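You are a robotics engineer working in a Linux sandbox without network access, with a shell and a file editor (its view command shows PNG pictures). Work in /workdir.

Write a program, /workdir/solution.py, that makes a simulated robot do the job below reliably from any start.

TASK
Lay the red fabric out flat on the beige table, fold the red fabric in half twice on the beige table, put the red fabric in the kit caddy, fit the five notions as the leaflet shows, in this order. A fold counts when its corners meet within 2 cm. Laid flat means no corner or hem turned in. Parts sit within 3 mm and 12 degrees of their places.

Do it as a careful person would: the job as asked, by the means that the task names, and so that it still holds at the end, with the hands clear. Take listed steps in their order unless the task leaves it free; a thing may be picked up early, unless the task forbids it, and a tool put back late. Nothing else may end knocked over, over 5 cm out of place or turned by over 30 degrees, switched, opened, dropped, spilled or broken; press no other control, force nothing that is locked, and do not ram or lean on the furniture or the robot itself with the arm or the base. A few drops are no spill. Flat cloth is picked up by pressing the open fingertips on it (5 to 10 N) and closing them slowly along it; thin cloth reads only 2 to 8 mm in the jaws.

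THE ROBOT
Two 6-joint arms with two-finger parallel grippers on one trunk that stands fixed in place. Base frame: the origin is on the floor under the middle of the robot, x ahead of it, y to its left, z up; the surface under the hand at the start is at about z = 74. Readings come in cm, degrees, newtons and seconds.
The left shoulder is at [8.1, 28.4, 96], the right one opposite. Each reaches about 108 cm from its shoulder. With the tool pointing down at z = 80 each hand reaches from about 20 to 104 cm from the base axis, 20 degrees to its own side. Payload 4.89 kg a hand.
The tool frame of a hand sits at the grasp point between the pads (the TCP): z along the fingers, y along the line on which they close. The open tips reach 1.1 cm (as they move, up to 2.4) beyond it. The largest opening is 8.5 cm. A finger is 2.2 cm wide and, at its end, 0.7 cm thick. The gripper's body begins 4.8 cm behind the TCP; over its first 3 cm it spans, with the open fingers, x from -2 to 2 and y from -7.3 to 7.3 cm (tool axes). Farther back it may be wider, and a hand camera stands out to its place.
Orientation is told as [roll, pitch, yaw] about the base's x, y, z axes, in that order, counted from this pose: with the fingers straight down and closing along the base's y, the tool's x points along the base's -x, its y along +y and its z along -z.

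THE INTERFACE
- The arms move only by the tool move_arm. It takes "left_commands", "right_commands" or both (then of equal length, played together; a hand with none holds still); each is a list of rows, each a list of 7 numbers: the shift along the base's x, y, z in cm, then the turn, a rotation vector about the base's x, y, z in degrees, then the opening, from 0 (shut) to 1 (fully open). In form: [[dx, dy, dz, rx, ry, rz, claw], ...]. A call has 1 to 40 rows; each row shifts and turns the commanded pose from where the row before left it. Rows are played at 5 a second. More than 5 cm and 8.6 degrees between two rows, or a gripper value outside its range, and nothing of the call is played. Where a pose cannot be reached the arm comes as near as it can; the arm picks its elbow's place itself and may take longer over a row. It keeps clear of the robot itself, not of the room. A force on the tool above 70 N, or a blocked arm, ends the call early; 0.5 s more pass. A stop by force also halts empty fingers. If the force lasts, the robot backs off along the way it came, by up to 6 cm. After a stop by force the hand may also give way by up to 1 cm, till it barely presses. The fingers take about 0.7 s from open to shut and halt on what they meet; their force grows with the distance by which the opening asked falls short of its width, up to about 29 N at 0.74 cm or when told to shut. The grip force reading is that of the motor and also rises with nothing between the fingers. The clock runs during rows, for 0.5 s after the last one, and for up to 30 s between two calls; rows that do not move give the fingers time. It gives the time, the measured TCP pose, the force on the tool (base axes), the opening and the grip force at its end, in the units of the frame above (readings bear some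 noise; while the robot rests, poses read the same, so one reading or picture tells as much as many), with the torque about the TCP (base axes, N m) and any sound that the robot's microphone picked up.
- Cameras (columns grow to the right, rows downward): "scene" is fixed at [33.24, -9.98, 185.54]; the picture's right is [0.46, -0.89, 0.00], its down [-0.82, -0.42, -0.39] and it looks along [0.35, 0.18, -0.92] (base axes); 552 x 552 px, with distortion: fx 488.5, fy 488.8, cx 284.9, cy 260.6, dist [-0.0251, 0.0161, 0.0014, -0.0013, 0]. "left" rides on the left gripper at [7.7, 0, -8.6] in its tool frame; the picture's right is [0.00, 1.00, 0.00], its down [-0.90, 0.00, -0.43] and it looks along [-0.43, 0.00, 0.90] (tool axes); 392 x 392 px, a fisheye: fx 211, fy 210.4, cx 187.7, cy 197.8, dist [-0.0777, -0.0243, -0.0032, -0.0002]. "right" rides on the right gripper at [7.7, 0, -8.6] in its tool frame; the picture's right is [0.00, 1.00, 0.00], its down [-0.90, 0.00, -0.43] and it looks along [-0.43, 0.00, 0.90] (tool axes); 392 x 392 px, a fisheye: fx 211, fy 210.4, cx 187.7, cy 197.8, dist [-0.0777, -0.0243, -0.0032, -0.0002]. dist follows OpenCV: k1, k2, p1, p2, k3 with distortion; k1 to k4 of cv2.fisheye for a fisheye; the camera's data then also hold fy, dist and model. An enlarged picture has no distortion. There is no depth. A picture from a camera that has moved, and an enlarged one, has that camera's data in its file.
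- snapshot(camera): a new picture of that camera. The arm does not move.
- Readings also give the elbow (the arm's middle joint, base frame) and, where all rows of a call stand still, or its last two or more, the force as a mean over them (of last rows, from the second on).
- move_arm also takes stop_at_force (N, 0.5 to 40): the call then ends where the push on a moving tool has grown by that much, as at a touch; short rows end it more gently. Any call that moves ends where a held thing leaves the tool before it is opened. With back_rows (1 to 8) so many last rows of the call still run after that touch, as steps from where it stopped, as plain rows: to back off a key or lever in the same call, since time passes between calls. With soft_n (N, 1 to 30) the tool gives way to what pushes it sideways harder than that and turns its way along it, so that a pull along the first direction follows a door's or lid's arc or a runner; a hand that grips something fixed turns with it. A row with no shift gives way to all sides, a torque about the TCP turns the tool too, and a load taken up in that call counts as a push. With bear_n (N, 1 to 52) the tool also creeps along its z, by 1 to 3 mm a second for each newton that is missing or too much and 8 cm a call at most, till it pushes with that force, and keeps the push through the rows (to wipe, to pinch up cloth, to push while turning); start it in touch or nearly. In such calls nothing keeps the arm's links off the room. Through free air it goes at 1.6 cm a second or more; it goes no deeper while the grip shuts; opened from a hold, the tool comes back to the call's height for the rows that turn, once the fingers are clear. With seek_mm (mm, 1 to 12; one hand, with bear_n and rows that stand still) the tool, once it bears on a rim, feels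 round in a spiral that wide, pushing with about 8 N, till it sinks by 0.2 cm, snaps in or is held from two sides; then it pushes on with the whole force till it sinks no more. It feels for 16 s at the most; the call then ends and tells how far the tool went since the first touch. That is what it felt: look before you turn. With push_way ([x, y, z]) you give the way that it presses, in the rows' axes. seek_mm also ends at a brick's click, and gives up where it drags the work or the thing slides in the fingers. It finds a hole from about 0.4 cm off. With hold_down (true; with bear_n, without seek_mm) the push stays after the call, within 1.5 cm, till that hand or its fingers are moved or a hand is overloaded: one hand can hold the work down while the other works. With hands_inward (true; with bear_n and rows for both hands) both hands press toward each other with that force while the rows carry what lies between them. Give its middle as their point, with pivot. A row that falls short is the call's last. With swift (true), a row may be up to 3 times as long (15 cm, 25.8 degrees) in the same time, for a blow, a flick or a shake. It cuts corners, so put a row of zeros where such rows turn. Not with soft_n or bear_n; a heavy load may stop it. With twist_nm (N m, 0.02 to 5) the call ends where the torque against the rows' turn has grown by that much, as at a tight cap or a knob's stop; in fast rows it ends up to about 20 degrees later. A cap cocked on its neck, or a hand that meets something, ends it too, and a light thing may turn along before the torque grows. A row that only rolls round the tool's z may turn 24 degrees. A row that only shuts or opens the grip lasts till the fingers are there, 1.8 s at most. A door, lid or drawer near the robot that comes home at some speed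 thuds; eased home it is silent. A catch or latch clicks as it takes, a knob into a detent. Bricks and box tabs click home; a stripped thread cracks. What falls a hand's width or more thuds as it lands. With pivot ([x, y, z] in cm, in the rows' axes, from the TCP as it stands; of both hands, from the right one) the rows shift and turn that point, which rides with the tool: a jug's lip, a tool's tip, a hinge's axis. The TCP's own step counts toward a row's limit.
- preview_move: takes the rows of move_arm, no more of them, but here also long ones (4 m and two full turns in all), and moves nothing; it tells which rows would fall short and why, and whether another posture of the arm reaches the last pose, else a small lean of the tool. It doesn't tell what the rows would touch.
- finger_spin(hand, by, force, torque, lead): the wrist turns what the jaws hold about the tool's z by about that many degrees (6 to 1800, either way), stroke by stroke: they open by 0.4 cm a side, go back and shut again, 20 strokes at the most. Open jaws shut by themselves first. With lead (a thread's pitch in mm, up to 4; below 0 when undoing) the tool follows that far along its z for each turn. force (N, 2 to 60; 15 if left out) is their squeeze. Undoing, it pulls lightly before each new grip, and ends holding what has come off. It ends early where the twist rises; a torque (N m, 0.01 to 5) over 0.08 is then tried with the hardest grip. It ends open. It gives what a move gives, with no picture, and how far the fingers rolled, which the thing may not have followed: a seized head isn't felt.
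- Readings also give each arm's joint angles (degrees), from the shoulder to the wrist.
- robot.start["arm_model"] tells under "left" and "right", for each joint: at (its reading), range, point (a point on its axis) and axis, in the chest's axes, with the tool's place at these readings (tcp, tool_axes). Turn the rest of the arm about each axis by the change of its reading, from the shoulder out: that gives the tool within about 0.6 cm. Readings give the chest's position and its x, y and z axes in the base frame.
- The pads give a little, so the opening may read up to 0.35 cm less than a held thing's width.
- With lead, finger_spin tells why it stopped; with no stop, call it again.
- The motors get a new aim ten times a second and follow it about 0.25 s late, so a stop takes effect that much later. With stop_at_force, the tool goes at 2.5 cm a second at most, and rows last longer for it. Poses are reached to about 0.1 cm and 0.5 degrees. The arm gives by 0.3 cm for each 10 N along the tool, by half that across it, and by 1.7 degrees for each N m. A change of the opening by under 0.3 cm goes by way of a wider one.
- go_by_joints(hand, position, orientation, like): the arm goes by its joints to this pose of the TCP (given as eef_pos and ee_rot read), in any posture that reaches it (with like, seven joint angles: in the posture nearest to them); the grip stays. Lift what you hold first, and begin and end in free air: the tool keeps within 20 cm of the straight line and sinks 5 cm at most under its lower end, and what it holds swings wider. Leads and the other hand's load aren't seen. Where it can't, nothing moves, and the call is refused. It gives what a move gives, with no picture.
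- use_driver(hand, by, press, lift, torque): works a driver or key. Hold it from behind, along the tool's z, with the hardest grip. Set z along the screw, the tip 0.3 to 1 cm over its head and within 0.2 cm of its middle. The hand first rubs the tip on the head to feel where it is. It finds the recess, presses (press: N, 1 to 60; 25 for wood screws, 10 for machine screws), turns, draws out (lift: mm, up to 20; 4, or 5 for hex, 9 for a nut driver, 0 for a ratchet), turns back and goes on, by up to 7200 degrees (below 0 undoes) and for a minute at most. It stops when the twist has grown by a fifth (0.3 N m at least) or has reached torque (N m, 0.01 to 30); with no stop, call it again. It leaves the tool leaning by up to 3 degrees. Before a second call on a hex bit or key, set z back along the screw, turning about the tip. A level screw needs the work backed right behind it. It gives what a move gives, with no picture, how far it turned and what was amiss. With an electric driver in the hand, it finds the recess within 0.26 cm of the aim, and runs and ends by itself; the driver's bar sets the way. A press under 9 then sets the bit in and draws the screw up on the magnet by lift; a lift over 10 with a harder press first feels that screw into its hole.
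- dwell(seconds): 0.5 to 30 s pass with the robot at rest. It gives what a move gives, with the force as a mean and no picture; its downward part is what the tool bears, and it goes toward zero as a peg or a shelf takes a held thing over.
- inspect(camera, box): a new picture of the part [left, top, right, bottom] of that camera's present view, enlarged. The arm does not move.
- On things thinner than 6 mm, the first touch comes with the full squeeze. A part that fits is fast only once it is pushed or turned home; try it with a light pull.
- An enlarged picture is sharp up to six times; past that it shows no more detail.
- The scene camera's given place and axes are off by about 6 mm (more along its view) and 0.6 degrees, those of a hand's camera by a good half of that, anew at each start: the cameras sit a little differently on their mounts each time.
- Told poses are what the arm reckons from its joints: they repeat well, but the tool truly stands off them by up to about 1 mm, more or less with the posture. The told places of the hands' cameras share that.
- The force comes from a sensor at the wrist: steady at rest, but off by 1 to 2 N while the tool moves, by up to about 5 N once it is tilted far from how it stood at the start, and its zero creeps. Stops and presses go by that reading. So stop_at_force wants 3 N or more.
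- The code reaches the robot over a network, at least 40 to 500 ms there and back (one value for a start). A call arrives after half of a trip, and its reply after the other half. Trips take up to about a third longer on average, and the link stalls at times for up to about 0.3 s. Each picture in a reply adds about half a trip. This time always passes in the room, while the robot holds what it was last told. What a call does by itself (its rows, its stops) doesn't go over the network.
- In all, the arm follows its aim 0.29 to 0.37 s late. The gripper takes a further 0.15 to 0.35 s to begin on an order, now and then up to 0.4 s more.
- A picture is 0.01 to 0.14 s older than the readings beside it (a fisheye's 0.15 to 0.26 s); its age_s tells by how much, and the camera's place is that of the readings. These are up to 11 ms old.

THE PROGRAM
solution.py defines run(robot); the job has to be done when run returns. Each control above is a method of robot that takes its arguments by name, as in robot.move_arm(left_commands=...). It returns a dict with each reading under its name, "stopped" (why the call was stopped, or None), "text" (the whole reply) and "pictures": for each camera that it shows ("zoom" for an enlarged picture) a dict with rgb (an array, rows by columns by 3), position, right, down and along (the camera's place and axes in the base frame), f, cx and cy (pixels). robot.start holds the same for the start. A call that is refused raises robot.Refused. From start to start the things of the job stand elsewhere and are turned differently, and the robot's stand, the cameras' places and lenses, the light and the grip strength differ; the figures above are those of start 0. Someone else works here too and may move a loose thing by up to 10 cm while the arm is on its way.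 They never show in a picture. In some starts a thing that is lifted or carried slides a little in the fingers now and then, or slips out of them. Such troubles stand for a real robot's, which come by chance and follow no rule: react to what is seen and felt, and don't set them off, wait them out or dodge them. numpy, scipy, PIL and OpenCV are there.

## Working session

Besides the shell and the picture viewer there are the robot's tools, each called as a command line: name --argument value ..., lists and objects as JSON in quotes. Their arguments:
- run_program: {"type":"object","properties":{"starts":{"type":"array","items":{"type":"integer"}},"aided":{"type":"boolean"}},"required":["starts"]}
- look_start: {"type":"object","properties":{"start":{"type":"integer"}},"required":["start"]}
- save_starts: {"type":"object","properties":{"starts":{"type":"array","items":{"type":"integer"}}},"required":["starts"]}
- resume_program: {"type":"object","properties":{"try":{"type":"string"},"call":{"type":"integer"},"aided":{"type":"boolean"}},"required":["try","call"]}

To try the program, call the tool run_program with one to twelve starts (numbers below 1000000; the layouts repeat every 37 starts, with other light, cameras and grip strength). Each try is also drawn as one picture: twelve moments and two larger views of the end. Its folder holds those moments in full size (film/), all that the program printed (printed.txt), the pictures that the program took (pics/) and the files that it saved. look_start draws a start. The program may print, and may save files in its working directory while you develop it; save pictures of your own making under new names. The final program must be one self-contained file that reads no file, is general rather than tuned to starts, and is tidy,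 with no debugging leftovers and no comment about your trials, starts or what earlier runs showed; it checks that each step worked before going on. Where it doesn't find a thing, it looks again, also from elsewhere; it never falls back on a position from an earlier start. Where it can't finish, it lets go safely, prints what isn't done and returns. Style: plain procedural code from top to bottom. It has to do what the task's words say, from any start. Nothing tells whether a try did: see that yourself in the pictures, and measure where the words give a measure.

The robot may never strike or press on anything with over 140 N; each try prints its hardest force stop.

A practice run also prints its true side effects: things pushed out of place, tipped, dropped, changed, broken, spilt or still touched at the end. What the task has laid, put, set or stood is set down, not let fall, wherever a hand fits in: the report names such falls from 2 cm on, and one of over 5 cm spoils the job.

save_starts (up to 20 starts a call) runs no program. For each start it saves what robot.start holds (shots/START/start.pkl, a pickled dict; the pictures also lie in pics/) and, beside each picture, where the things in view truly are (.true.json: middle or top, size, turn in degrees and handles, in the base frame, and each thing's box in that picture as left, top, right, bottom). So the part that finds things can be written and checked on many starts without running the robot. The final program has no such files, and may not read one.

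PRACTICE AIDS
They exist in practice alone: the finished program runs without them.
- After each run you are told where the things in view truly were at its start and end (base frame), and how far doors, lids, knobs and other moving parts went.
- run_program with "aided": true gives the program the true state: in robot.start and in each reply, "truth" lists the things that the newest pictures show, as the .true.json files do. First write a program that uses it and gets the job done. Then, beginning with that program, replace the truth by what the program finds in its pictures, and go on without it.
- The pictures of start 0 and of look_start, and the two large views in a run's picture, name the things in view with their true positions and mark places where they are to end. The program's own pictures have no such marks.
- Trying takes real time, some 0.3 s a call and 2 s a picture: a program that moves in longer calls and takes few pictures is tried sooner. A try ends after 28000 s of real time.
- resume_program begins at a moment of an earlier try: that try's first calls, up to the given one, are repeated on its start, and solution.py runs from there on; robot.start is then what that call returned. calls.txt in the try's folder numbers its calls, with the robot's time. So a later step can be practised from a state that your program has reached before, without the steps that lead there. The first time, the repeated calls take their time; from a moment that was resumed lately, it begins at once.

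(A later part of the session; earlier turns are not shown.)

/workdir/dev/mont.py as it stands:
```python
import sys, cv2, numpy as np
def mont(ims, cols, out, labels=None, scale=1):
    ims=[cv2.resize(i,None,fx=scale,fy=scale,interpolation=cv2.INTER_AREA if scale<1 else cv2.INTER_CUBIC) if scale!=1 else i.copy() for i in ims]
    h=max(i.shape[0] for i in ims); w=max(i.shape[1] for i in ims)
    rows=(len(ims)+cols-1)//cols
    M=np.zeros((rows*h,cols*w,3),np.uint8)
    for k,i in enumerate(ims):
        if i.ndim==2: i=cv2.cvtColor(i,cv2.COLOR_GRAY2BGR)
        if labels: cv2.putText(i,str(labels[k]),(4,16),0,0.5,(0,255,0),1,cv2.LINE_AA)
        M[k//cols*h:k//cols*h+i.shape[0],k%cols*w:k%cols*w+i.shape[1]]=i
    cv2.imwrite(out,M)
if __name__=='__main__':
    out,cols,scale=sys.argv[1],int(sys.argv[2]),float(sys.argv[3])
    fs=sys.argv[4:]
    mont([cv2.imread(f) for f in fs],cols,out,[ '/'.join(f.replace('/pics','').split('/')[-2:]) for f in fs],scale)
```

run_program --starts '[0]' --aided true

```text
start 0: the program ran to its end; ended at 12 s after 15 calls; force stops 0; side effects: none; picture: runs/002_start0/film.png
truly, at the start (base frame, cm): red fabric middle [61.5, -8.0, 76.2], its own corners [[68.5, -11.7, 77.2], [63.1, 2.4, 74.7], [61.7, -11.8, 78.9], [61.6, -22.7, 74.1]], 20% lying open; beige table top [86.5, 32.0, 74.0], turned 90.0 degrees; kit caddy top [75.3, 35.0, 75.1], turned -90.0 degrees; fabric glue pen middle [48.6, 20.8, 77.9], turned -83.0 degrees; round tape measure middle [50.8, 40.8, 75.4], turned -90.0 degrees; brass thimble middle [60.9, 12.0, 75.1], turned 162.0 degrees; pincushion middle [59.4, 59.6, 76.0], turned 153.0 degrees; chalk liner middle [64.2, 8.1, 77.0], turned -170.0 degrees; kit caddy middle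 [71.2, 35.0, 76.0], turned -90.0 degrees; black class mat middle [66.0, 35.0, 74.1], turned -90.0 degrees
truly, at the end (base frame, cm): red fabric middle [61.5, -8.0, 76.2], its own corners [[68.5, -11.7, 77.2], [63.1, 2.4, 74.7], [61.7, -11.8, 78.9], [61.6, -22.7, 74.1]], 20% lying open; beige table top [86.5, 32.0, 74.0], turned 90.0 degrees; kit caddy top [75.3, 35.0, 75.1], turned -90.0 degrees; fabric glue pen middle [48.6, 20.8, 77.9], turned -83.0 degrees; round tape measure middle [50.8, 40.8, 75.4], turned -90.0 degrees; brass thimble middle [60.9, 12.0, 75.1], turned 162.0 degrees; pincushion middle [59.4, 59.6, 76.0], turned 153.0 degrees; chalk liner middle [64.2, 8.1, 77.0], turned -170.0 degrees; kit caddy middle [71.2, 35.0, 76.0], turned -90.0 degrees; black class mat middle [66.0, 35.0, 74.1], turned -90.0 degrees; leaflet middle [103.9, 15.9, 87.3], turned -83.0 degrees
: {'position': array([ 66.65,  -9.06, 111.01]), 'right': array([-0.002 ,  1.    ,  0.0063]), 'down': array([0.9999, 0.0019, 0.0142]), 'along': array([ 0.0142,  0.0063, -0.9999]), 'f': 91.4, 'cx': 195.8, 'cy': 195.8, 'age_s': 0.17, 'rgb': (392, 392, 3)}}
right hand would fall short: row 2 (row 2: joint 3 at its end (1 is at the shoulder); short by 29.0 cm and 0.0 degrees; no clear posture reaches the last pose from here)
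{'stopped': None, 'text': 'left hand would fall short: row 2 (row 2: the arm would meet the other arm; short by 18.7 cm and 0.0 degrees; no clear posture reaches the last pose from here; it does with the tool turned by [0.0, -15.0, 0.0] degrees about the base axes)', 'left hand would fall short': 'row 2 (row 2: the arm would meet the other arm; short by 18.7 cm and 0.0 degrees; no clear posture reaches the last pose from here; it does with the tool turned by [0.0, -15.0, 0.0] degrees about the base axes)', 'truth': [{'name': 'red fabric', 'centre': [61.5, -8.0, 76.2], 'corners': [[51.6, -10.1, 75.6], [61.6, -22.7, 74.1], [69.0, -2.3, 74.9], [62.3, 2.4, 78.0]], 'top_z': 81.6, 'own_corners': [[68.5, -11.7, 77.2], [63.1, 2.4, 74.7], [61.7, -11.8, 78.9], [61.6, -22.7, 74.1]], 'lies_open': 0.2}, {'name': 'beige table', 'top': [86.5, 32.0, 74.0], 'size': [142.0, 84.0], 'yaw': 90.0}, {'name': 'kit caddy', 'top': [75.3, 35.0, 75.1], 'size': [26.2, 19.5], 'yaw': -90.0}, {'name': 'fabric glue pen', 'centre': [48.6, 20.8, 77.9], 'size': [2.0, 2.0, 7.2], 'yaw': -83.0, 'tilt': 0, 'foot_top_z': [74.3, 81.5]}, {'name': 'round tape measure', 'centre': [50.8, 40.8, 75.4], 'size': [5.0, 5.0, 2.2], 'yaw': -90.0, 'tilt': 0, 'foot_top_z': [74.3, 76.5]}, {'name': 'brass thimble', 'centre': [60.9, 12.0, 75.1], 'size': [2.0, 2.0, 2.3], 'yaw': 162.0, 'tilt': 0, 'foot_top_z': [74.0, 76.3]}, {'name': 'pincushion', 'centre': [59.4, 59.6, 76.0], 'size': [4.8, 4.8, 4.1], 'yaw': 153.0, 'tilt': 0, 'foot_top_z': [74.0, 78.1]}, {'name': 'chalk liner', 'centre': [64.2, 8.1, 77.0], 'size': [1.5, 1.5, 6.0], 'yaw': -170.0, 'tilt': 0, 'foot_top_z': [74.0, 80.0]}, {'name': 'kit caddy', 'centre': [71.2, 35.0, 76.0], 'size': [27.4, 29.0, 3.4], 'yaw': -90.0, 'tilt': 0, 'foot_top_z': [74.3, 77.7]}, {'name': 'black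 class mat', 'centre': [66.0, 35.0, 74.1], 'size': [30.0, 42.0, 0.3], 'yaw': -90.0, 'tilt': 0, 'foot_top_z': [74.0, 74.3]}, {'name': 'leaflet', 'centre': [103.9, 15.9, 87.3], 'size': [42.0, 19.3, 26.5], 'yaw': -83.0, 'tilt': 0, 'foot_top_z': [74.0, 100.5]}], 'pictures': {}}
```

```bash
cd /workdir; ls -R runs/002_start0; cut -c1-600 runs/002_start0/printed.txt; cat runs/002_start0/calls.txt; python3 dev/mont.py v/a.png 3 1 $(ls runs/002_start0/pics/*zoom*.png | head -6)
```

```text
runs/002_start0:
calls.txt
film
film.png
pics
printed.txt
solution.py

runs/002_start0/film:
00_0s.png
01_0s.png
02_6s.png
03_6s.png
04_6s.png
05_6s.png
06_11s.png
07_11s.png
08_11s.png
09_11s.png
10_12s.png
11_12s.png

runs/002_start0/pics:
000_left.json
000_left.png
000_right.json
000_right.png
000_scene.json
000_scene.png
001_zoom.json
001_zoom.png
002_zoom.json
002_zoom.png
003_zoom.json
003_zoom.png
004_zoom.json
004_zoom.png
005_zoom.json
005_zoom.png
006_zoom.json
006_zoom.png
009_zoom.json
009_zoom.png
010_zoom.json
010_zoom.png
012_zoom.json
012_zoom.png
013_right.json
013_right.png
014_zoom.json
014_zoom.png
['Refused', 'start']
insp 0.8916847705841064 None {'zoom': {'position': array([ 33.24,  -9.98, 185.54]), 'right': array([ 0.4588, -0.8885,  0.    ]), 'down': array([-0.8183, -0.4225, -0.3897]), 'along': array([ 0.3463,  0.1788, -0.9209]), 'f': 1370.3, 'cx': 140.7, 'cy': 609.7, 'age_s': 0.071, 'rgb': (552, 552, 3)}}
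2.81 times; it has an f, cx and cy of its own
dict_keys(['stopped', 'text', '2.81 times; it has an f, cx and cy of its own', 'truth', 'pictures'])
insp 1.0657033920288086 None {'zoom': {'position': array([ 33.24,  -9.98, 185.54]), 'right': array([ 0.4588, -0.8885,  0.    ]), 'down': array([-0.8183, -0.4225, -0.3897]), 'along': array([ 0.3463,  0.1788, -0.9209]), 'f': 3807.5, 'cx': -78.0, 'cy': 1454.4, 'age_s': 0.079, 'rgb': (552, 552, 3)}}
insp 0.8679893016815186 None {'zoom': {'position': array([ 33.24,  -9.98, 185.54]), 'right': array([ 0.4588, -0.8885,  0.    ]), 'down': array([-0.8183, -0.4225, -0.3897]), 'along': array([ 0.3463,  0.1788, -0.9209]), 'f': 3812.2, 'cx': -509.7, 'cy': 1260.6, 'age_s': 0.097, 'rgb': (552, 552, 3)}}
insp 1.0264997482299805 None {'zoom': {'position': array([ 33.24,  -9.98, 185.54]), 'right': array([ 0.4588, -0.8885,  0.    ]), 'down': array([-0.8183, -0.4225, -0.3897]), 'along': array([ 0.3463,  0.1788, -0.9209]), 'f': 3830.8, 'cx': 392.5, 'cy': 1145.1, 'age_s': 0.075, 'rgb': (552, 552, 3)}}
insp 0.9594728946685791 None {'zoom': {'position': array([ 33.24,  -9.98, 185.54]), 'right': array([ 0.4588, -0.8885,  0.    ]), 'down': array([-0.8183, -0.4225, -0.3897]), 'along': array([ 0.3463,  0.1788, -0.9209]), 'f': 3830.8, 'cx': 39.1, 'cy': 948.5, 'age_s': 0.053, 'rgb': (552, 552, 3)}}
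insp 0.9593393802642822 None {'zoom': {'position': array([ 33.24,  -9.98, 185.54]), 'right': array([ 0.4588, -0.8885,  0.    ]), 'down': array([-0.8183, -0.4225, -0.3897]), 'along': array([ 0.3463,  0.1788, -0.9209]), 'f': 3826.1, 'cx': -392.8, 'cy': 870.1, 'age_s': 0.087, 'rgb': (552, 552, 3)}}
move 2 0.9594528675079346 [] 5.6
time_s: 5.6
left_eef_pos: [64.93, 37.61, 104.13]
left_ee_rot: [0.0, 0.0, 0.0]
left_contact_force: [0.4, 0.0, -0.5]
left_torque: [0.01, 0.07, 0.0]
left_opening: 8.5
left_gripper_force: 0.0
left_joint angles: [-8.8, 12.8, 0.0, 90.6, 103.4, 90.0, -8.8]
left_elbow: [15.4, 42.82, 137.39]
right_eef_pos: [54.98, -8.99, 99.99]
right_ee_rot: [-0.2, 0.1, 0.0]
right_contact_force: [-0.2, -0.7, 0.6]
right_torque: [0.1, -0.04, 0.01]
right_opening: 8.5
right_gripper_force: 0.0
right_joint angles: [20.9, 14.4, 0.0, 94.9, 109.2, 90.1, 21.0]
right_elbow: [15.69, -37.6, 137.2]
right joints allow a turn about the tool's z of: [150.0, -190.0]
chest position: [-0.03, -0.01, 95.98]
chest axes: [[1.0, 0.0, 0.0001], [0.0, 1.0, 0.0], [-0.0001, 0.0, 1.0]]
dict_keys(['stopped', 'text', 'time_s', 'left_eef_pos', 'left_ee_rot', 'left_contact_force', 'left_torque', 'left_opening', 'left_gripper_force', 'left_joint angles', 'left_elbow', 'right_eef_pos', 'right_ee_rot', 'right_contact_force', 'right_torque', 'right_opening', 'right_gripper_force', 'right_joint angles', 'right_elbow', "right joints allow a turn about the tool's z of", 'chest position', 'chest axes', 'truth', 'pictures'])
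insp 1.0767292976379395 None {'zoom': {'position': array([ 47.28,  -8.98, 108.53]), 'right': array([-1.2e-03,  1.0e+00,  9.0e-04]), 'down': array([9.029e-01, 7.000e-04, 4.300e-01]), 'along': array([ 0.43  ,  0.0013, -0.9029]), 'f': 278.0, 'cx': 172.7, 'cy': 286.8, 'age_s': 0.19, 'rgb': (392, 392, 3)}}
insp 0.7829239368438721 None {'zoom': {'position': array([ 57.35,  37.62, 112.72]), 'right': array([-1.6e-03,  1.0e+00,  4.0e-04]), 'down': array([0.9028, 0.0012, 0.4302]), 'along': array([ 0.4302,  0.001 , -0.9028]), 'f': 286.6, 'cx': 220.1, 'cy': 402.3, 'age_s': 0.175, 'rgb': (392, 392, 3)}}
move 4 1.220167875289917 [] 8.9
insp 0.6838884353637695 None {'zoom': {'position': array([ 66.65,  -9.06, 111.  ]), 'right': array([-0.0019,  1.    ,  0.0063]), 'down': array([0.9999, 0.0019, 0.0138]), 'along': array([ 0.0138,  0.0063, -0.9999]), 'f': 318.4, 'cx': 175.0, 'cy': 200.4, 'age_s': 0.195, 'rgb': (392, 392, 3)}}
taken
dict_keys(['stopped', 'text', 'taken', 'truth', 'pictures'])
insp 0.8278567790985107 None {'zoom': {'position': array([ 66.65,  -9.06, 111.01]), 'right': array([-0.002 ,  1.    ,  0.0063]), 'down': array([0.9999, 0.0019, 0.0142]), 'along': array([ 0.0142,  0.0063, -0.9999]), 'f': 91.4, 'cx': 195.8, 'cy': 195.8, 'age_s': 0.17, 'rgb': (392, 392, 3)}}
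right hand would fall short: row 2 (row 2: joint 3 at its end (1 is at the shoulder); short by 29.0 cm and 0.0 degrees; no clear posture reaches the last pose from here)
{'stopped': None, 'text': 'left hand would fall short: row 2 (row 2: the arm would meet the other arm; short by 18.7 cm and 0.0 degrees; no clear posture reaches the last pose from here; it does with the tool turned by [0.0, -15.0, 0.0] degrees about the base axes)', 'left hand would fall short': 'row 2 (row 2: the arm would meet the other arm; short by 18.7 cm and 0.0 degrees; no clear posture reaches the last pose from here; it does with the tool turned by [0.0, -15.0, 0.0] degrees about the base axes)', 'truth': [{'name': 'red fabric', 'centre': [61.5, -8.0, 76.2], 'corners': [[51.6, -10.1,
1 0.3 s inspect
2 1.0 s inspect
3 1.8 s inspect
4 2.5 s inspect
5 3.2 s inspect
6 3.9 s inspect
7 5.6 s move_arm
8 6.1 s inspect
9 6.8 s inspect
10 8.9 s move_arm
11 9.4 s inspect
12 10.1 s snapshot
13 10.8 s inspect
14 11.6 s preview_move
15 12.0 s preview_move
```

View /workdir/v/a.png

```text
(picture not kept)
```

```bash
cd /workdir; python3 dev/mont.py v/a.png 3 1.5 runs/002_start0/pics/{009_zoom,010_zoom,012_zoom,013_right,014_zoom,000_left}.png; python3 -c "
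import json,pickle
for s in range(20):
    d=pickle.load(open(f'shots/{s}/start.pkl','rb'))
    T={}
    for c in ('scene','left','right'):
        for x in json.load(open(f'shots/{s}/pics/000_{c}.true.json'))['things']:
            T[x['name']+('T' if 'top' in x else '')]=x
    print(s,d['left_eef_pos'],d['left_ee_rot'],d['right_eef_pos'],d['right_ee_rot'],d['chest position'],'tab',T['beige tableT']['top'],'cad',T['kit caddy']['centre'],T['kit caddy']['yaw'],'leaf',T.get('leaflet',{}).get('centre'),T.get('leaflet',{}).get('yaw'),[(k,v['tilt']) for k,v in T.items() if v.get('tilt')],[ (d['pictures'][c]['f'],d['pictures'][c].get('model'),d['pictures'][c]['rgb'].shape[0]) for c in ('left','right','scene')])
"
```

```text
0 [64.94, 37.61, 104.12] [0.0, 0.0, 0.0] [53.43, -16.98, 101.34] [0.0, 0.0, 0.0] [-0.02, -0.01, 95.98] tab [86.5, 32.0, 74.0] cad [71.2, 35.0, 76.0] -90.0 leaf None None [] [(211.0, 'fisheye', 392), (211.0, 'fisheye', 392), (488.5, 'radial', 552)]
1 [59.37, 51.15, 107.73] [0.0, 0.0, 0.0] [55.26, -9.24, 99.59] [0.0, 0.0, 0.0] [0.0, -0.02, 96.01] tab [81.5, 32.0, 74.0] cad [66.2, 35.0, 76.0] -90.0 leaf None None [] [(211.0, 'fisheye', 392), (211.0, 'fisheye', 392), (615.8, 'radial', 552)]
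2 [56.35, 28.98, 107.37] [0.0, 0.0, 0.0] [53.66, -16.15, 104.97] [0.0, 0.0, 0.0] [-0.0, 0.0, 96.0] tab [96.5, 27.0, 74.0] cad [81.2, 30.0, 76.0] -90.0 leaf None None [] [(211.0, 'fisheye', 392), (211.0, 'fisheye', 392), (492.4, 'radial', 552)]
3 [56.11, 22.86, 99.35] [0.0, 0.0, 0.0] [66.95, -22.37, 99.62] [0.0, 0.0, 0.0] [-0.01, -0.02, 96.0] tab [86.5, 22.0, 74.0] cad [71.2, 25.0, 76.0] -90.0 leaf None None [('fabric glue pen', 90)] [(211.0, 'fisheye', 392), (211.0, 'fisheye', 392), (746.5, 'radial', 552)]
4 [66.87, 29.88, 100.0] [0.0, 0.0, 0.0] [64.41, -24.13, 102.0] [0.0, 0.0, 0.0] [0.0, 0.02, 96.01] tab [91.5, 22.0, 74.0] cad [76.2, 25.0, 76.0] -90.0 leaf None None [] [(211.0, 'fisheye', 392), (211.0, 'fisheye', 392), (746.5, 'radial', 552)]
5 [61.66, 42.84, 108.49] [0.0, 0.0, 0.1] [61.51, -9.78, 101.43] [0.2, 0.0, -0.1] [0.01, 0.0, 96.0] tab [96.5, 37.0, 74.0] cad [81.2, 40.0, 76.0] -90.0 leaf None None [('fabric glue pen', 90)] [(211.0, 'fisheye', 392), (211.0, 'fisheye', 392), (520.3, 'radial', 552)]
6 [65.17, 29.24, 107.61] [0.0, 0.0, 0.0] [50.67, -23.93, 105.66] [0.0, 0.1, 0.0] [-0.03, -0.01, 96.0] tab [86.5, 22.0, 74.0] cad [71.2, 25.0, 76.0] -90.0 leaf None None [] [(211.0, 'fisheye', 392), (211.0, 'fisheye', 392), (746.5, 'radial', 552)]
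7 [66.16, 35.84, 99.55] [0.0, -0.1, 0.1] [54.67, -12.4, 103.06] [0.0, 0.0, 0.0] [-0.02, 0.01, 96.01] tab [96.5, 27.0, 74.0] cad [81.2, 30.0, 76.0] -90.0 leaf None None [('fabric glue pen', 90)] [(211.0, 'fisheye', 392), (211.0, 'fisheye', 392), (723.0, 'radial', 552)]
8 [54.41, 36.65, 105.87] [-0.1, 0.0, 0.0] [62.48, -19.65, 103.38] [0.0, 0.0, 0.0] [-0.01, 0.02, 95.98] tab [86.5, 27.0, 74.0] cad [71.2, 30.0, 76.0] -90.0 leaf None None [] [(211.0, 'fisheye', 392), (211.0, 'fisheye', 392), (746.5, 'radial', 552)]
9 [55.58, 32.12, 106.3] [0.0, 0.0, 0.0] [51.26, -22.59, 100.27] [0.0, 0.0, 0.1] [0.0, 0.01, 95.99] tab [81.5, 27.0, 74.0] cad [66.2, 30.0, 76.0] -90.0 leaf None None [] [(211.0, 'fisheye', 392), (211.0, 'fisheye', 392), (665.3, 'radial', 552)]
10 [66.55, 35.73, 102.04] [0.0, 0.0, 0.0] [62.33, -25.98, 98.6] [0.0, 0.0, 0.0] [0.01, 0.0, 96.0] tab [91.5, 27.0, 74.0] cad [76.2, 30.0, 76.0] -90.0 leaf None None [] [(211.0, 'fisheye', 392), (211.0, 'fisheye', 392), (520.1, 'radial', 552)]
11 [52.01, 35.03, 98.74] [0.0, -0.1, 0.0] [65.29, -19.44, 102.56] [0.0, 0.1, 0.0] [-0.0, 0.01, 95.99] tab [91.5, 32.0, 74.0] cad [76.2, 35.0, 76.0] -90.0 leaf None None [] [(211.0, 'fisheye', 392), (211.0, 'fisheye', 392), (486.8, 'radial', 552)]
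12 [54.18, 28.19, 104.3] [0.0, 0.0, 0.0] [63.51, -24.61, 99.36] [0.1, 0.0, 0.0] [0.01, -0.01, 95.98] tab [91.5, 27.0, 74.0] cad [76.2, 30.0, 76.0] -90.0 leaf None None [] [(211.0, 'fisheye', 392), (211.0, 'fisheye', 392), (489.4, 'radial', 552)]
13 [48.12, 35.82, 104.39] [0.0, 0.1, 0.0] [63.85, -11.82, 101.87] [0.0, 0.0, 0.0] [-0.02, 0.0, 95.99] tab [81.5, 27.0, 74.0] cad [66.2, 30.0, 76.0] -90.0 leaf None None [('round tape measure', 5)] [(211.0, 'fisheye', 392), (211.0, 'fisheye', 392), (746.5, 'radial', 552)]
14 [62.15, 29.89, 106.51] [0.0, 0.1, 0.1] [67.27, -33.63, 104.69] [0.0, 0.0, 0.0] [-0.01, 0.01, 96.01] tab [96.5, 22.0, 74.0] cad [81.2, 25.0, 76.0] -90.0 leaf None None [] [(211.0, 'fisheye', 392), (211.0, 'fisheye', 392), (699.3, 'radial', 552)]
15 [55.74, 23.05, 106.37] [0.0, -0.1, -0.1] [61.96, -16.15, 108.22] [0.0, 0.0, 0.0] [-0.01, 0.0, 95.97] tab [91.5, 27.0, 74.0] cad [76.2, 30.0, 76.0] -90.0 leaf None None [] [(211.0, 'fisheye', 392), (211.0, 'fisheye', 392), (530.5, 'radial', 552)]
16 [66.27, 37.78, 104.74] [0.0, 0.0, 0.0] [59.04, -29.18, 102.49] [0.0, 0.0, 0.0] [-0.01, 0.01, 96.0] tab [101.5, 22.0, 74.0] cad [86.2, 25.0, 76.0] -90.0 leaf None None [('round tape measure', 6), ('brass thimble', 14)] [(211.0, 'fisheye', 392), (211.0, 'fisheye', 392), (746.5, 'radial', 552)]
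17 [71.45, 34.11, 99.95] [0.0, 0.0, 0.0] [60.72, -17.23, 105.21] [0.0, 0.0, 0.0] [0.02, 0.02, 96.0] tab [96.5, 22.0, 74.0] cad [81.2, 25.0, 76.0] -90.0 leaf None None [] [(211.0, 'fisheye', 392), (211.0, 'fisheye', 392), (671.6, 'radial', 552)]
18 [61.6, 30.65, 107.46] [0.0, 0.0, 0.1] [64.49, -16.93, 99.91] [0.0, 0.0, 0.1] [0.01, 0.01, 96.01] tab [91.5, 27.0, 74.0] cad [76.2, 30.0, 76.0] -90.0 leaf None None [] [(211.0, 'fisheye', 392), (211.0, 'fisheye', 392), (694.6, 'radial', 552)]
19 [69.13, 40.13, 100.65] [-0.1, 0.0, 0.0] [66.65, -21.55, 102.2] [0.0, 0.0, 0.0] [-0.0, 0.02, 96.0] tab [86.5, 22.0, 74.0] cad [71.2, 25.0, 76.0] -90.0 leaf None None [('brass thimble', 13)] [(211.0, 'fisheye', 392), (211.0, 'fisheye', 392), (506.3, 'radial', 552)]
```

View /workdir/v/a.png

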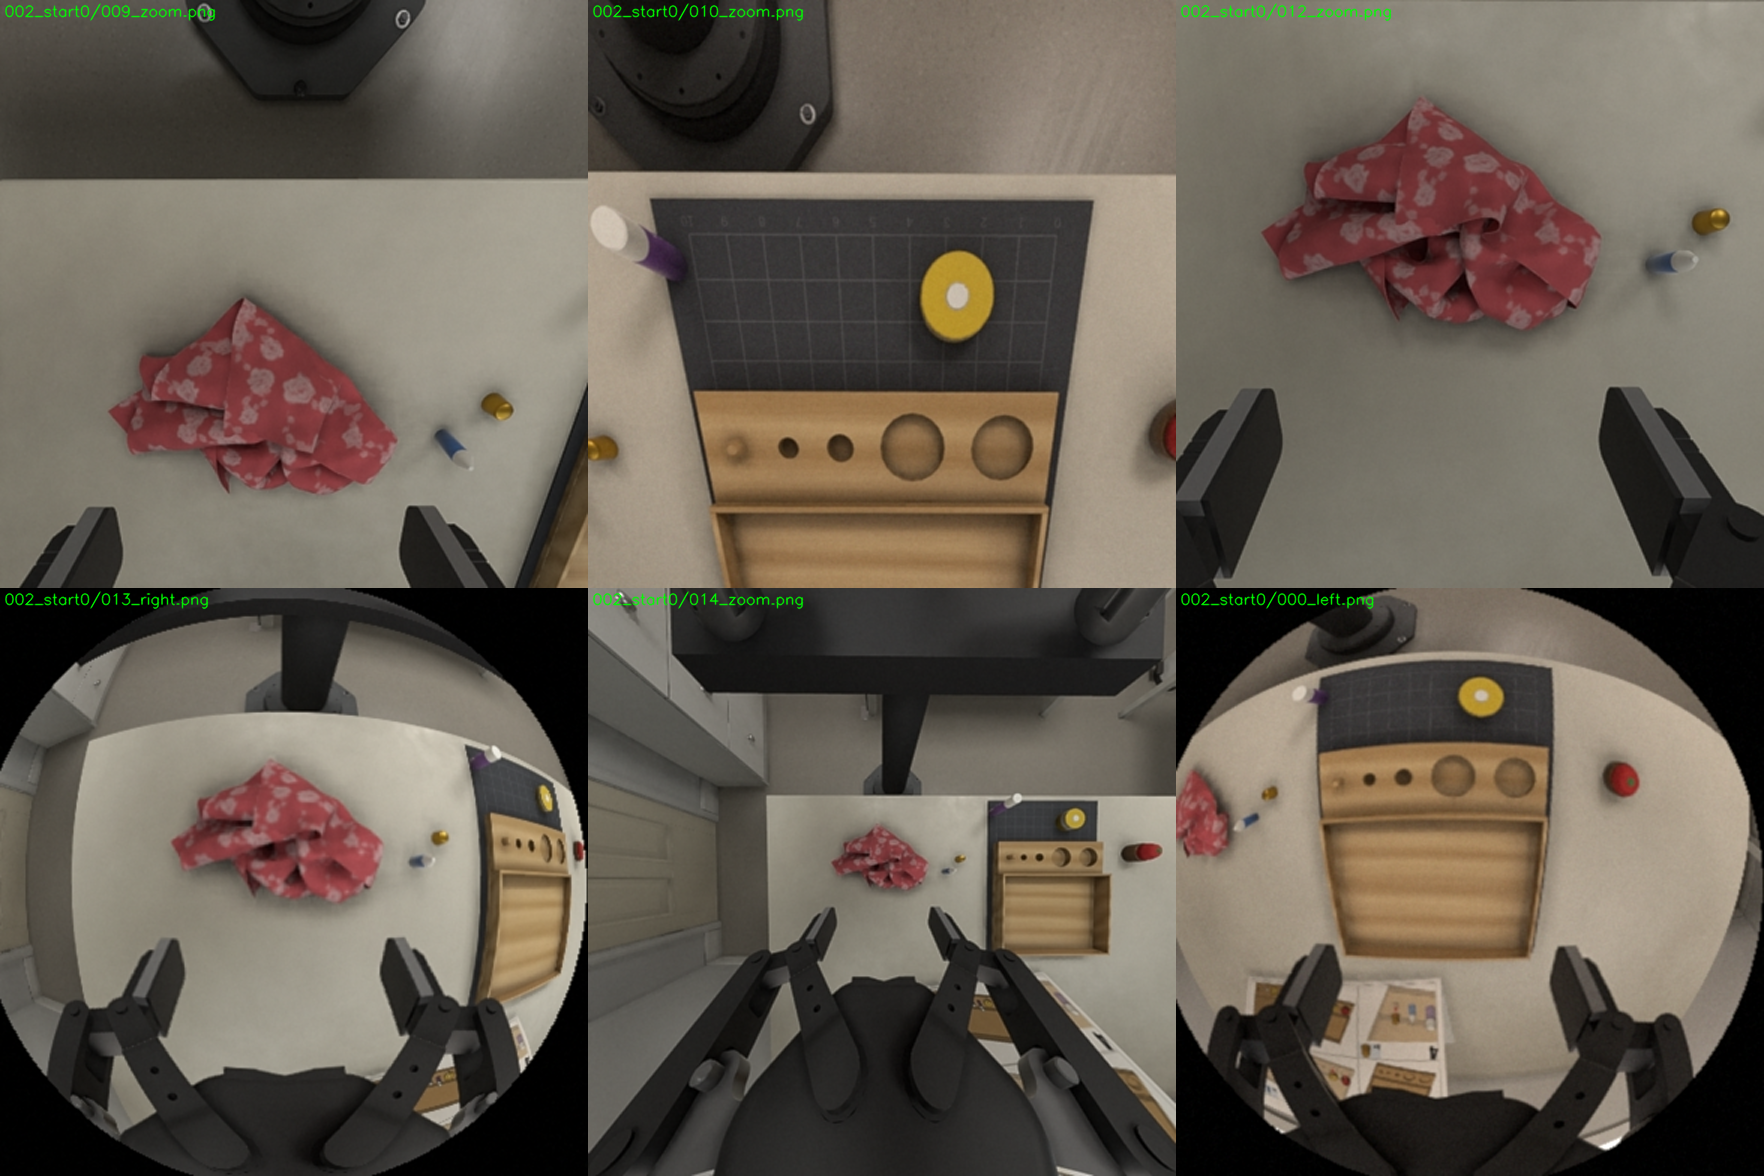

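```bash
cd /workdir; cat > dev/lib0.py <<'E'
import time, pickle
import cv2
import numpy as np
from scipy.spatial.transform import Rotation as Rot
HANDS=('left','right')
S={}
DOWN=np.diag([-1.,1.,-1.])
def begin(robot):
    S.update(robot=robot,read=robot.start,claw={h:(1.0 if robot.start[h+'_opening']>8 else 0.0 if robot.start[h+'_opening']<1.5 else robot.start[h+'_opening']/8.5) for h in HANDS},truth=robot.start.get('truth'),t0=time.time())
def pos(h): return np.array(S['read'][h+'_eef_pos'],float)
def rot(h): return Rot.from_euler('xyz',S['read'][h+'_ee_rot'],degrees=True)
def rpy(r=0,p=0,y=0): return Rot.from_euler('xyz',[r,p,y],degrees=True)
def axes(z,y):
    z=np.array(z,float); z/=np.linalg.norm(z); y=np.array(y,float); y-=z*(y@z); y/=np.linalg.norm(y)
    return Rot.from_matrix(np.column_stack([np.cross(y,z),y,z])@DOWN)
def note(r):
    if r.get('truth'): S['truth']=r['truth']
def true(name):
    for t in S['truth']:
        if name in t['name'] and 'centre' in t: return t
def play(rows,**kw):
    t=time.time()
    r=S['robot'].move_arm(**{h+'_commands':[[float(v) for v in x] for x in rs] for h,rs in rows.items()},**kw)
    S['read']=r; note(r)
    for h,rs in rows.items(): S['claw'][h]=rs[-1][6]
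    extra=[l for l in r['text'].split('\n') if not l.startswith(('left_','right_','chest','time_s','left joints','right joints'))]
    print('t=%.1f real %.1f'%(r['time_s'],time.time()-t),*[(h[0],len(rows[h]),r[h+'_eef_pos'],r[h+'_ee_rot'],r[h+'_contact_force'],r[h+'_opening'],r[h+'_gripper_force']) for h in rows],extra or '')
    return r
def go(step=4.5,turn=8,**kw):
    goals={h:kw.pop(h) for h in HANDS if h in kw}
    D={}
    n=1
    for h,g in goals.items():
        p,R,c=(list(g)+[None]*3)[:3]
        d=np.zeros(3) if p is None else np.array(p,float)-pos(h)
        w=np.zeros(3) if R is None else (R*rot(h).inv()).as_rotvec(degrees=True)
        D[h]=(d,w,S['claw'][h] if c is None else c)
        n=max(n,int(np.ceil(np.linalg.norm(d)/step)),int(np.ceil(np.linalg.norm(w)/turn)))
    left=n
    while left>0:
        k=min(left,40); left-=k
        r=play({h:[[*(d/n),*(w/n),c]]*k for h,(d,w,c) in D.items()},**kw)
        if r['stopped']: break
    return r
def snap(c):
    r=S['robot'].snapshot(camera=c); note(r); return r['pictures'][c]
def zoom(c,box):
    r=S['robot'].inspect(camera=c,box=[int(b) for b in box]); note(r); return r['pictures']['zoom']
def project(pic,P):
    P=np.asarray(P,float); d=P-pic['position']
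    x,y,z=d@pic['right'],d@pic['down'],d@pic['along']
    m=pic.get('model')
    if m=='fisheye':
        r=np.hypot(x,y)+1e-9; th=np.arctan2(r,z); k=pic['dist']; t2=th*th
        s=th*(1+t2*(k[0]+t2*(k[1]+t2*(k[2]+t2*k[3]))))/r; a,b=x*s,y*s
    else:
        a,b=x/z,y/z
        if m=='radial':
            k1,k2,p1,p2,k3=pic['dist']; r2=a*a+b*b; s=1+r2*(k1+r2*(k2+r2*k3))
            a,b=a*s+2*p1*a*b+p2*(r2+2*a*a),b*s+p1*(r2+2*b*b)+2*p2*a*b
    return np.stack([pic['f']*a+pic['cx'],pic.get('fy',pic['f'])*b+pic['cy']],-1)
def cloth():
    t=true('red fabric')
    if t: print('   cloth',t['centre'],t['own_corners'],t['lies_open'],t['top_z'],{k:v for k,v in t.items() if k not in('name','centre','own_corners','lies_open','top_z','box','corners')})
    return t
def pinch(h,xy,yaw,gap=3.5,z0=79,force=7):
    c=gap/8.5
    go(**{h:([*xy,max(z0+6,0)],rpy(0,0,yaw),c)})
    go(**{h:([*xy,z0],rpy(0,0,yaw),c)})
    go(step=0.4,stop_at_force=4,**{h:([*xy,75.0],None,c)})
    play({h:[[0]*6+[c]]*3+[[0]*6+[v] for v in np.linspace(c,0,10)]+[[0]*7]*3},bear_n=force)
E
cat > dev/e.py <<'E'
def run(robot):
    begin(robot)
    t=cloth()
    c=np.array(t['own_corners'][3]); m=np.array(t['centre']); d=(m-c)[:2]; d/=np.linalg.norm(d)
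    pinch('right',c[:2]+2.0*d,0)
    go(left=([60,20,110],axes([0,-1,-0.3],[1,0,0])))
    snap('left'); cloth()
    go(step=2,right=([61,-18,86],None)); snap('right'); snap('left'); cloth()
    go(step=3,right=([61,-15,110],None)); snap('left'); cloth()
    go(step=3,right=([61,-15,136],None)); snap('left'); cloth()
    robot.dwell(seconds=2); snap('left'); cloth(); snap('scene'); snap('right'); zoom('left',[60,10,330,280])
    for y in (45,90,135):
        go(right=(None,rpy(0,0,y))); zoom('left',[60,10,330,280]); cloth()
    print(time.time()-S['t0'])
E
cat dev/lib0.py dev/e.py > solution.py
```

```text
(no output)
```

run_program --starts '[0]' --aided true

```text
start 0: the program ran to its end; ended at 43 s after 24 calls; force stops 0; side effects: none; picture: runs/003_start0/film.png
truly, at the start (base frame, cm): red fabric middle [61.5, -8.0, 76.2], its own corners [[68.5, -11.7, 77.2], [63.1, 2.4, 74.7], [61.7, -11.8, 78.9], [61.6, -22.7, 74.1]], 20% lying open; beige table top [86.5, 32.0, 74.0], turned 90.0 degrees; kit caddy top [75.3, 35.0, 75.1], turned -90.0 degrees; fabric glue pen middle [48.6, 20.8, 77.9], turned -83.0 degrees; round tape measure middle [50.8, 40.8, 75.4], turned -90.0 degrees; brass thimble middle [60.9, 12.0, 75.1], turned 162.0 degrees; pincushion middle [59.4, 59.6, 76.0], turned 153.0 degrees; chalk liner middle [64.2, 8.1, 77.0], turned -170.0 degrees; kit caddy middle [71.2, 35.0, 76.0], turned -90.0 degrees; black class mat middle [66.0, 35.0, 74.1], turned -90.0 degrees
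truly, at the end (base frame, cm): red fabric middle [61.4, -8.6, 76.0], its own corners [[68.7, -12.2, 76.7], [63.1, 2.4, 74.8], [60.0, -13.5, 78.0], [61.8, -23.6, 74.1]], 23% lying open; beige table top [86.5, 32.0, 74.0], turned 90.0 degrees; kit caddy top [75.3, 35.0, 75.1], turned -90.0 degrees; fabric glue pen middle [48.6, 20.8, 77.9], turned -83.0 degrees; round tape measure middle [50.8, 40.8, 75.4], turned -90.0 degrees; brass thimble middle [60.9, 12.0, 75.1], turned 162.0 degrees; pincushion middle [59.4, 59.6, 76.0], turned 153.0 degrees; chalk liner middle [64.2, 8.1, 77.0], turned -170.0 degrees; kit caddy middle [71.2, 35.0, 76.0], turned -90.0 degrees; black class mat middle [66.0, 35.0, 74.1], turned -90.0 degrees
   cloth [61.5, -8.0, 76.2] [[68.5, -11.7, 77.2], [63.1, 2.4, 74.7], [61.7, -11.8, 78.9], [61.6, -22.7, 74.1]] 0.2 81.6 {}
t=1.9 real 0.9 ('r', 5, [61.61, -20.7, 84.97], [0.1, 0.1, 0.0], [-0.1, -0.3, 0.4], 3.57, 0.1) 
t=3.4 real 1.1 ('r', 2, [61.57, -20.68, 79.08], [0.0, 0.0, 0.0], [0.1, -0.7, 0.7], 3.57, 0.1) 
t=6.2 real 4.0 ('r', 11, [61.62, -20.66, 76.48], [0.1, -0.1, 0.0], [-0.9, -0.4, 1.5], 3.57, 0.1) ["stopped in row 9 (right hand): the force on the tool changed by as much as was asked; the commanded pose now lies on the row's line, as far along as the tool got"]
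t=11.7 real 10.4 ('r', 16, [61.61, -20.61, 76.6], [-0.1, -0.2, 0.1], [-1.8, 0.0, 7.5], 0.0, 23.6) 
t=15.6 real 7.1 ('l', 14, [60.01, 19.98, 109.98], [0.6, -73.3, -90.3], [0.4, -0.2, -0.8], 8.5, 0.0) 
   cloth [61.4, -8.7, 76.0] [[68.7, -12.3, 76.7], [63.1, 2.4, 74.8], [60.0, -13.6, 77.9], [61.8, -23.5, 74.1]] 0.22 80.7 {}
t=18.4 real 3.1 ('r', 5, [60.94, -18.12, 85.68], [-0.2, -0.2, 0.1], [0.3, -0.3, -0.3], 0.0, 23.1) 
   cloth [61.4, -8.6, 76.0] [[68.7, -12.2, 76.7], [63.1, 2.4, 74.8], [60.0, -13.5, 78.0], [61.8, -23.6, 74.1]] 0.23 80.7 {}
t=22.7 real 1.7 ('r', 9, [61.03, -14.98, 110.01], [-0.1, -0.2, 0.1], [-0.1, -0.6, -0.7], 0.0, 23.4) 
   cloth [61.4, -8.6, 76.0] [[68.7, -12.2, 76.7], [63.1, 2.4, 74.8], [60.0, -13.5, 78.0], [61.8, -23.6, 74.1]] 0.23 80.7 {}
t=26.5 real 1.8 ('r', 9, [61.06, -14.91, 135.98], [-0.1, -0.2, 0.1], [0.0, 0.3, -0.2], 0.0, 23.3) 
   cloth [61.4, -8.6, 76.0] [[68.7, -12.2, 76.7], [63.1, 2.4, 74.8], [60.0, -13.5, 78.0], [61.8, -23.6, 74.1]] 0.23 80.7 {}
   cloth [61.4, -8.6, 76.0] [[68.7, -12.2, 76.7], [63.1, 2.4, 74.8], [60.0, -13.5, 78.0], [61.8, -23.6, 74.1]] 0.23 80.7 {}
t=35.4 real 1.3 ('r', 6, [61.07, -14.96, 136.01], [-0.1, 0.2, 44.9], [-0.2, -0.5, -0.1], 0.0, 23.5) 
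   cloth [61.4, -8.6, 76.0] [[68.7, -12.2, 76.7], [63.1, 2.4, 74.8], [60.0, -13.5, 78.0], [61.8, -23.6, 74.1]] 0.23 80.7 {}
t=38.4 real 1.4 ('r', 6, [61.11, -14.98, 135.98], [0.2, -0.1, 90.1], [-0.4, -0.2, -0.4], 0.0, 23.3) 
   cloth [61.4, -8.6, 76.0] [[68.7, -12.2, 76.7], [63.1, 2.4, 74.8], [60.0, -13.5, 78.0], [61.8, -23.6, 74.1]] 0.23 80.7 {}
t=41.7 real 1.5 ('r', 6, [61.0, -14.97, 136.0], [-0.2, -0.1, 134.9], [-0.3, -0.2, 0.0], 0.0, 23.0) 
   cloth [61.4, -8.6, 76.0] [[68.7, -12.2, 76.7], [63.1, 2.4, 74.8], [60.0, -13.5, 78.0], [61.8, -23.6, 74.1]] 0.23 80.7 {}
47.367011308670044
```

View /workdir/runs/003_start0/film.png

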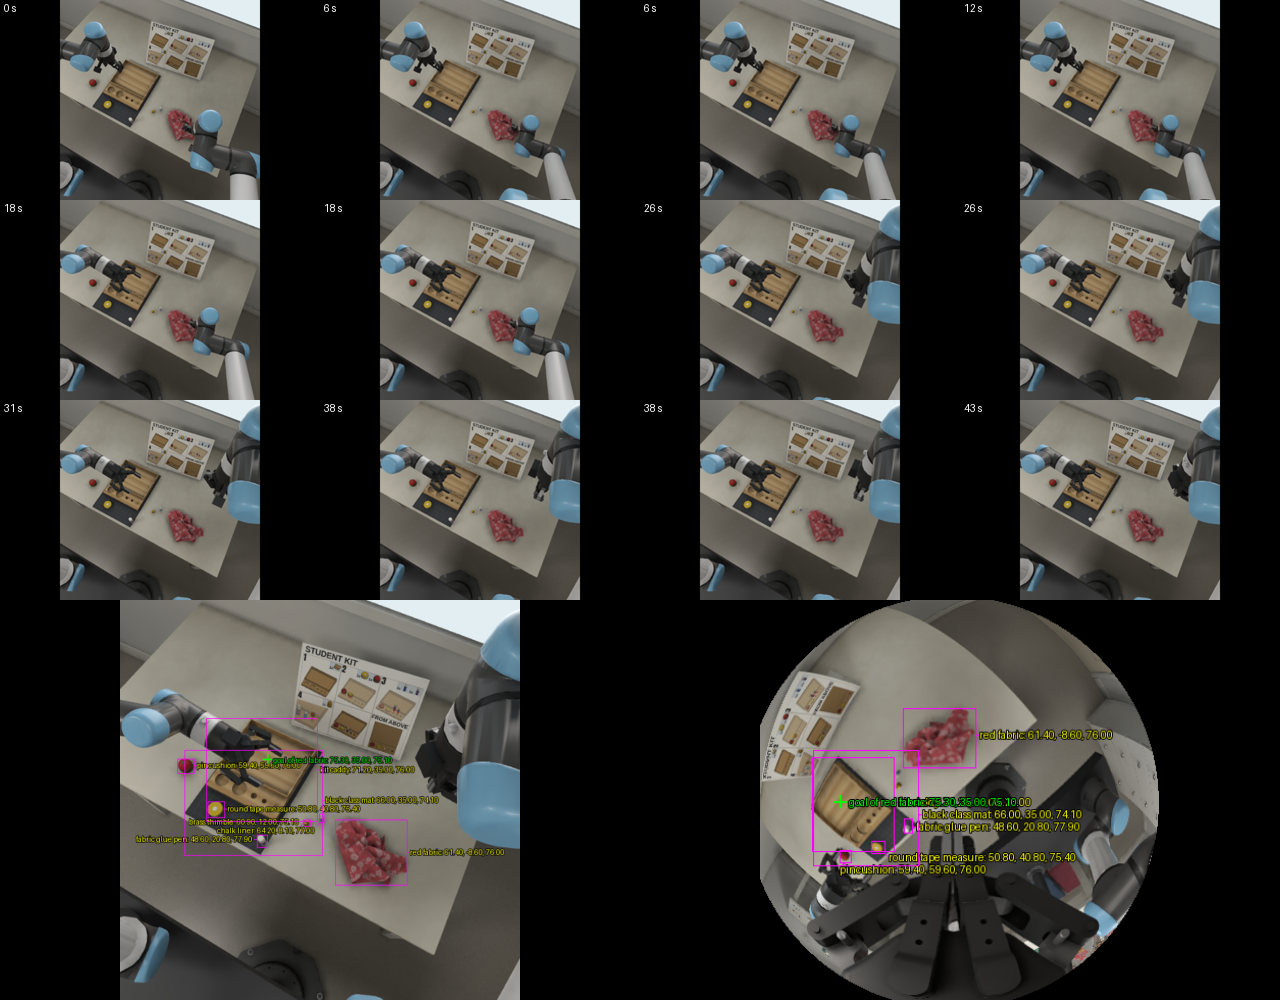

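```bash
cd /workdir; ls runs/003_start0/pics | grep png | tr '\n' ' '; python3 dev/mont.py v/a.png 3 1 $(ls runs/003_start0/pics/*.png | sed -n '4,6p')
```

```text
000_left.png 000_right.png 000_scene.png 008_left.png 011_right.png 012_left.png 014_left.png 017_left.png 019_left.png 020_scene.png 021_right.png 022_zoom.png 024_zoom.png 027_zoom.png 029_zoom.png 
```

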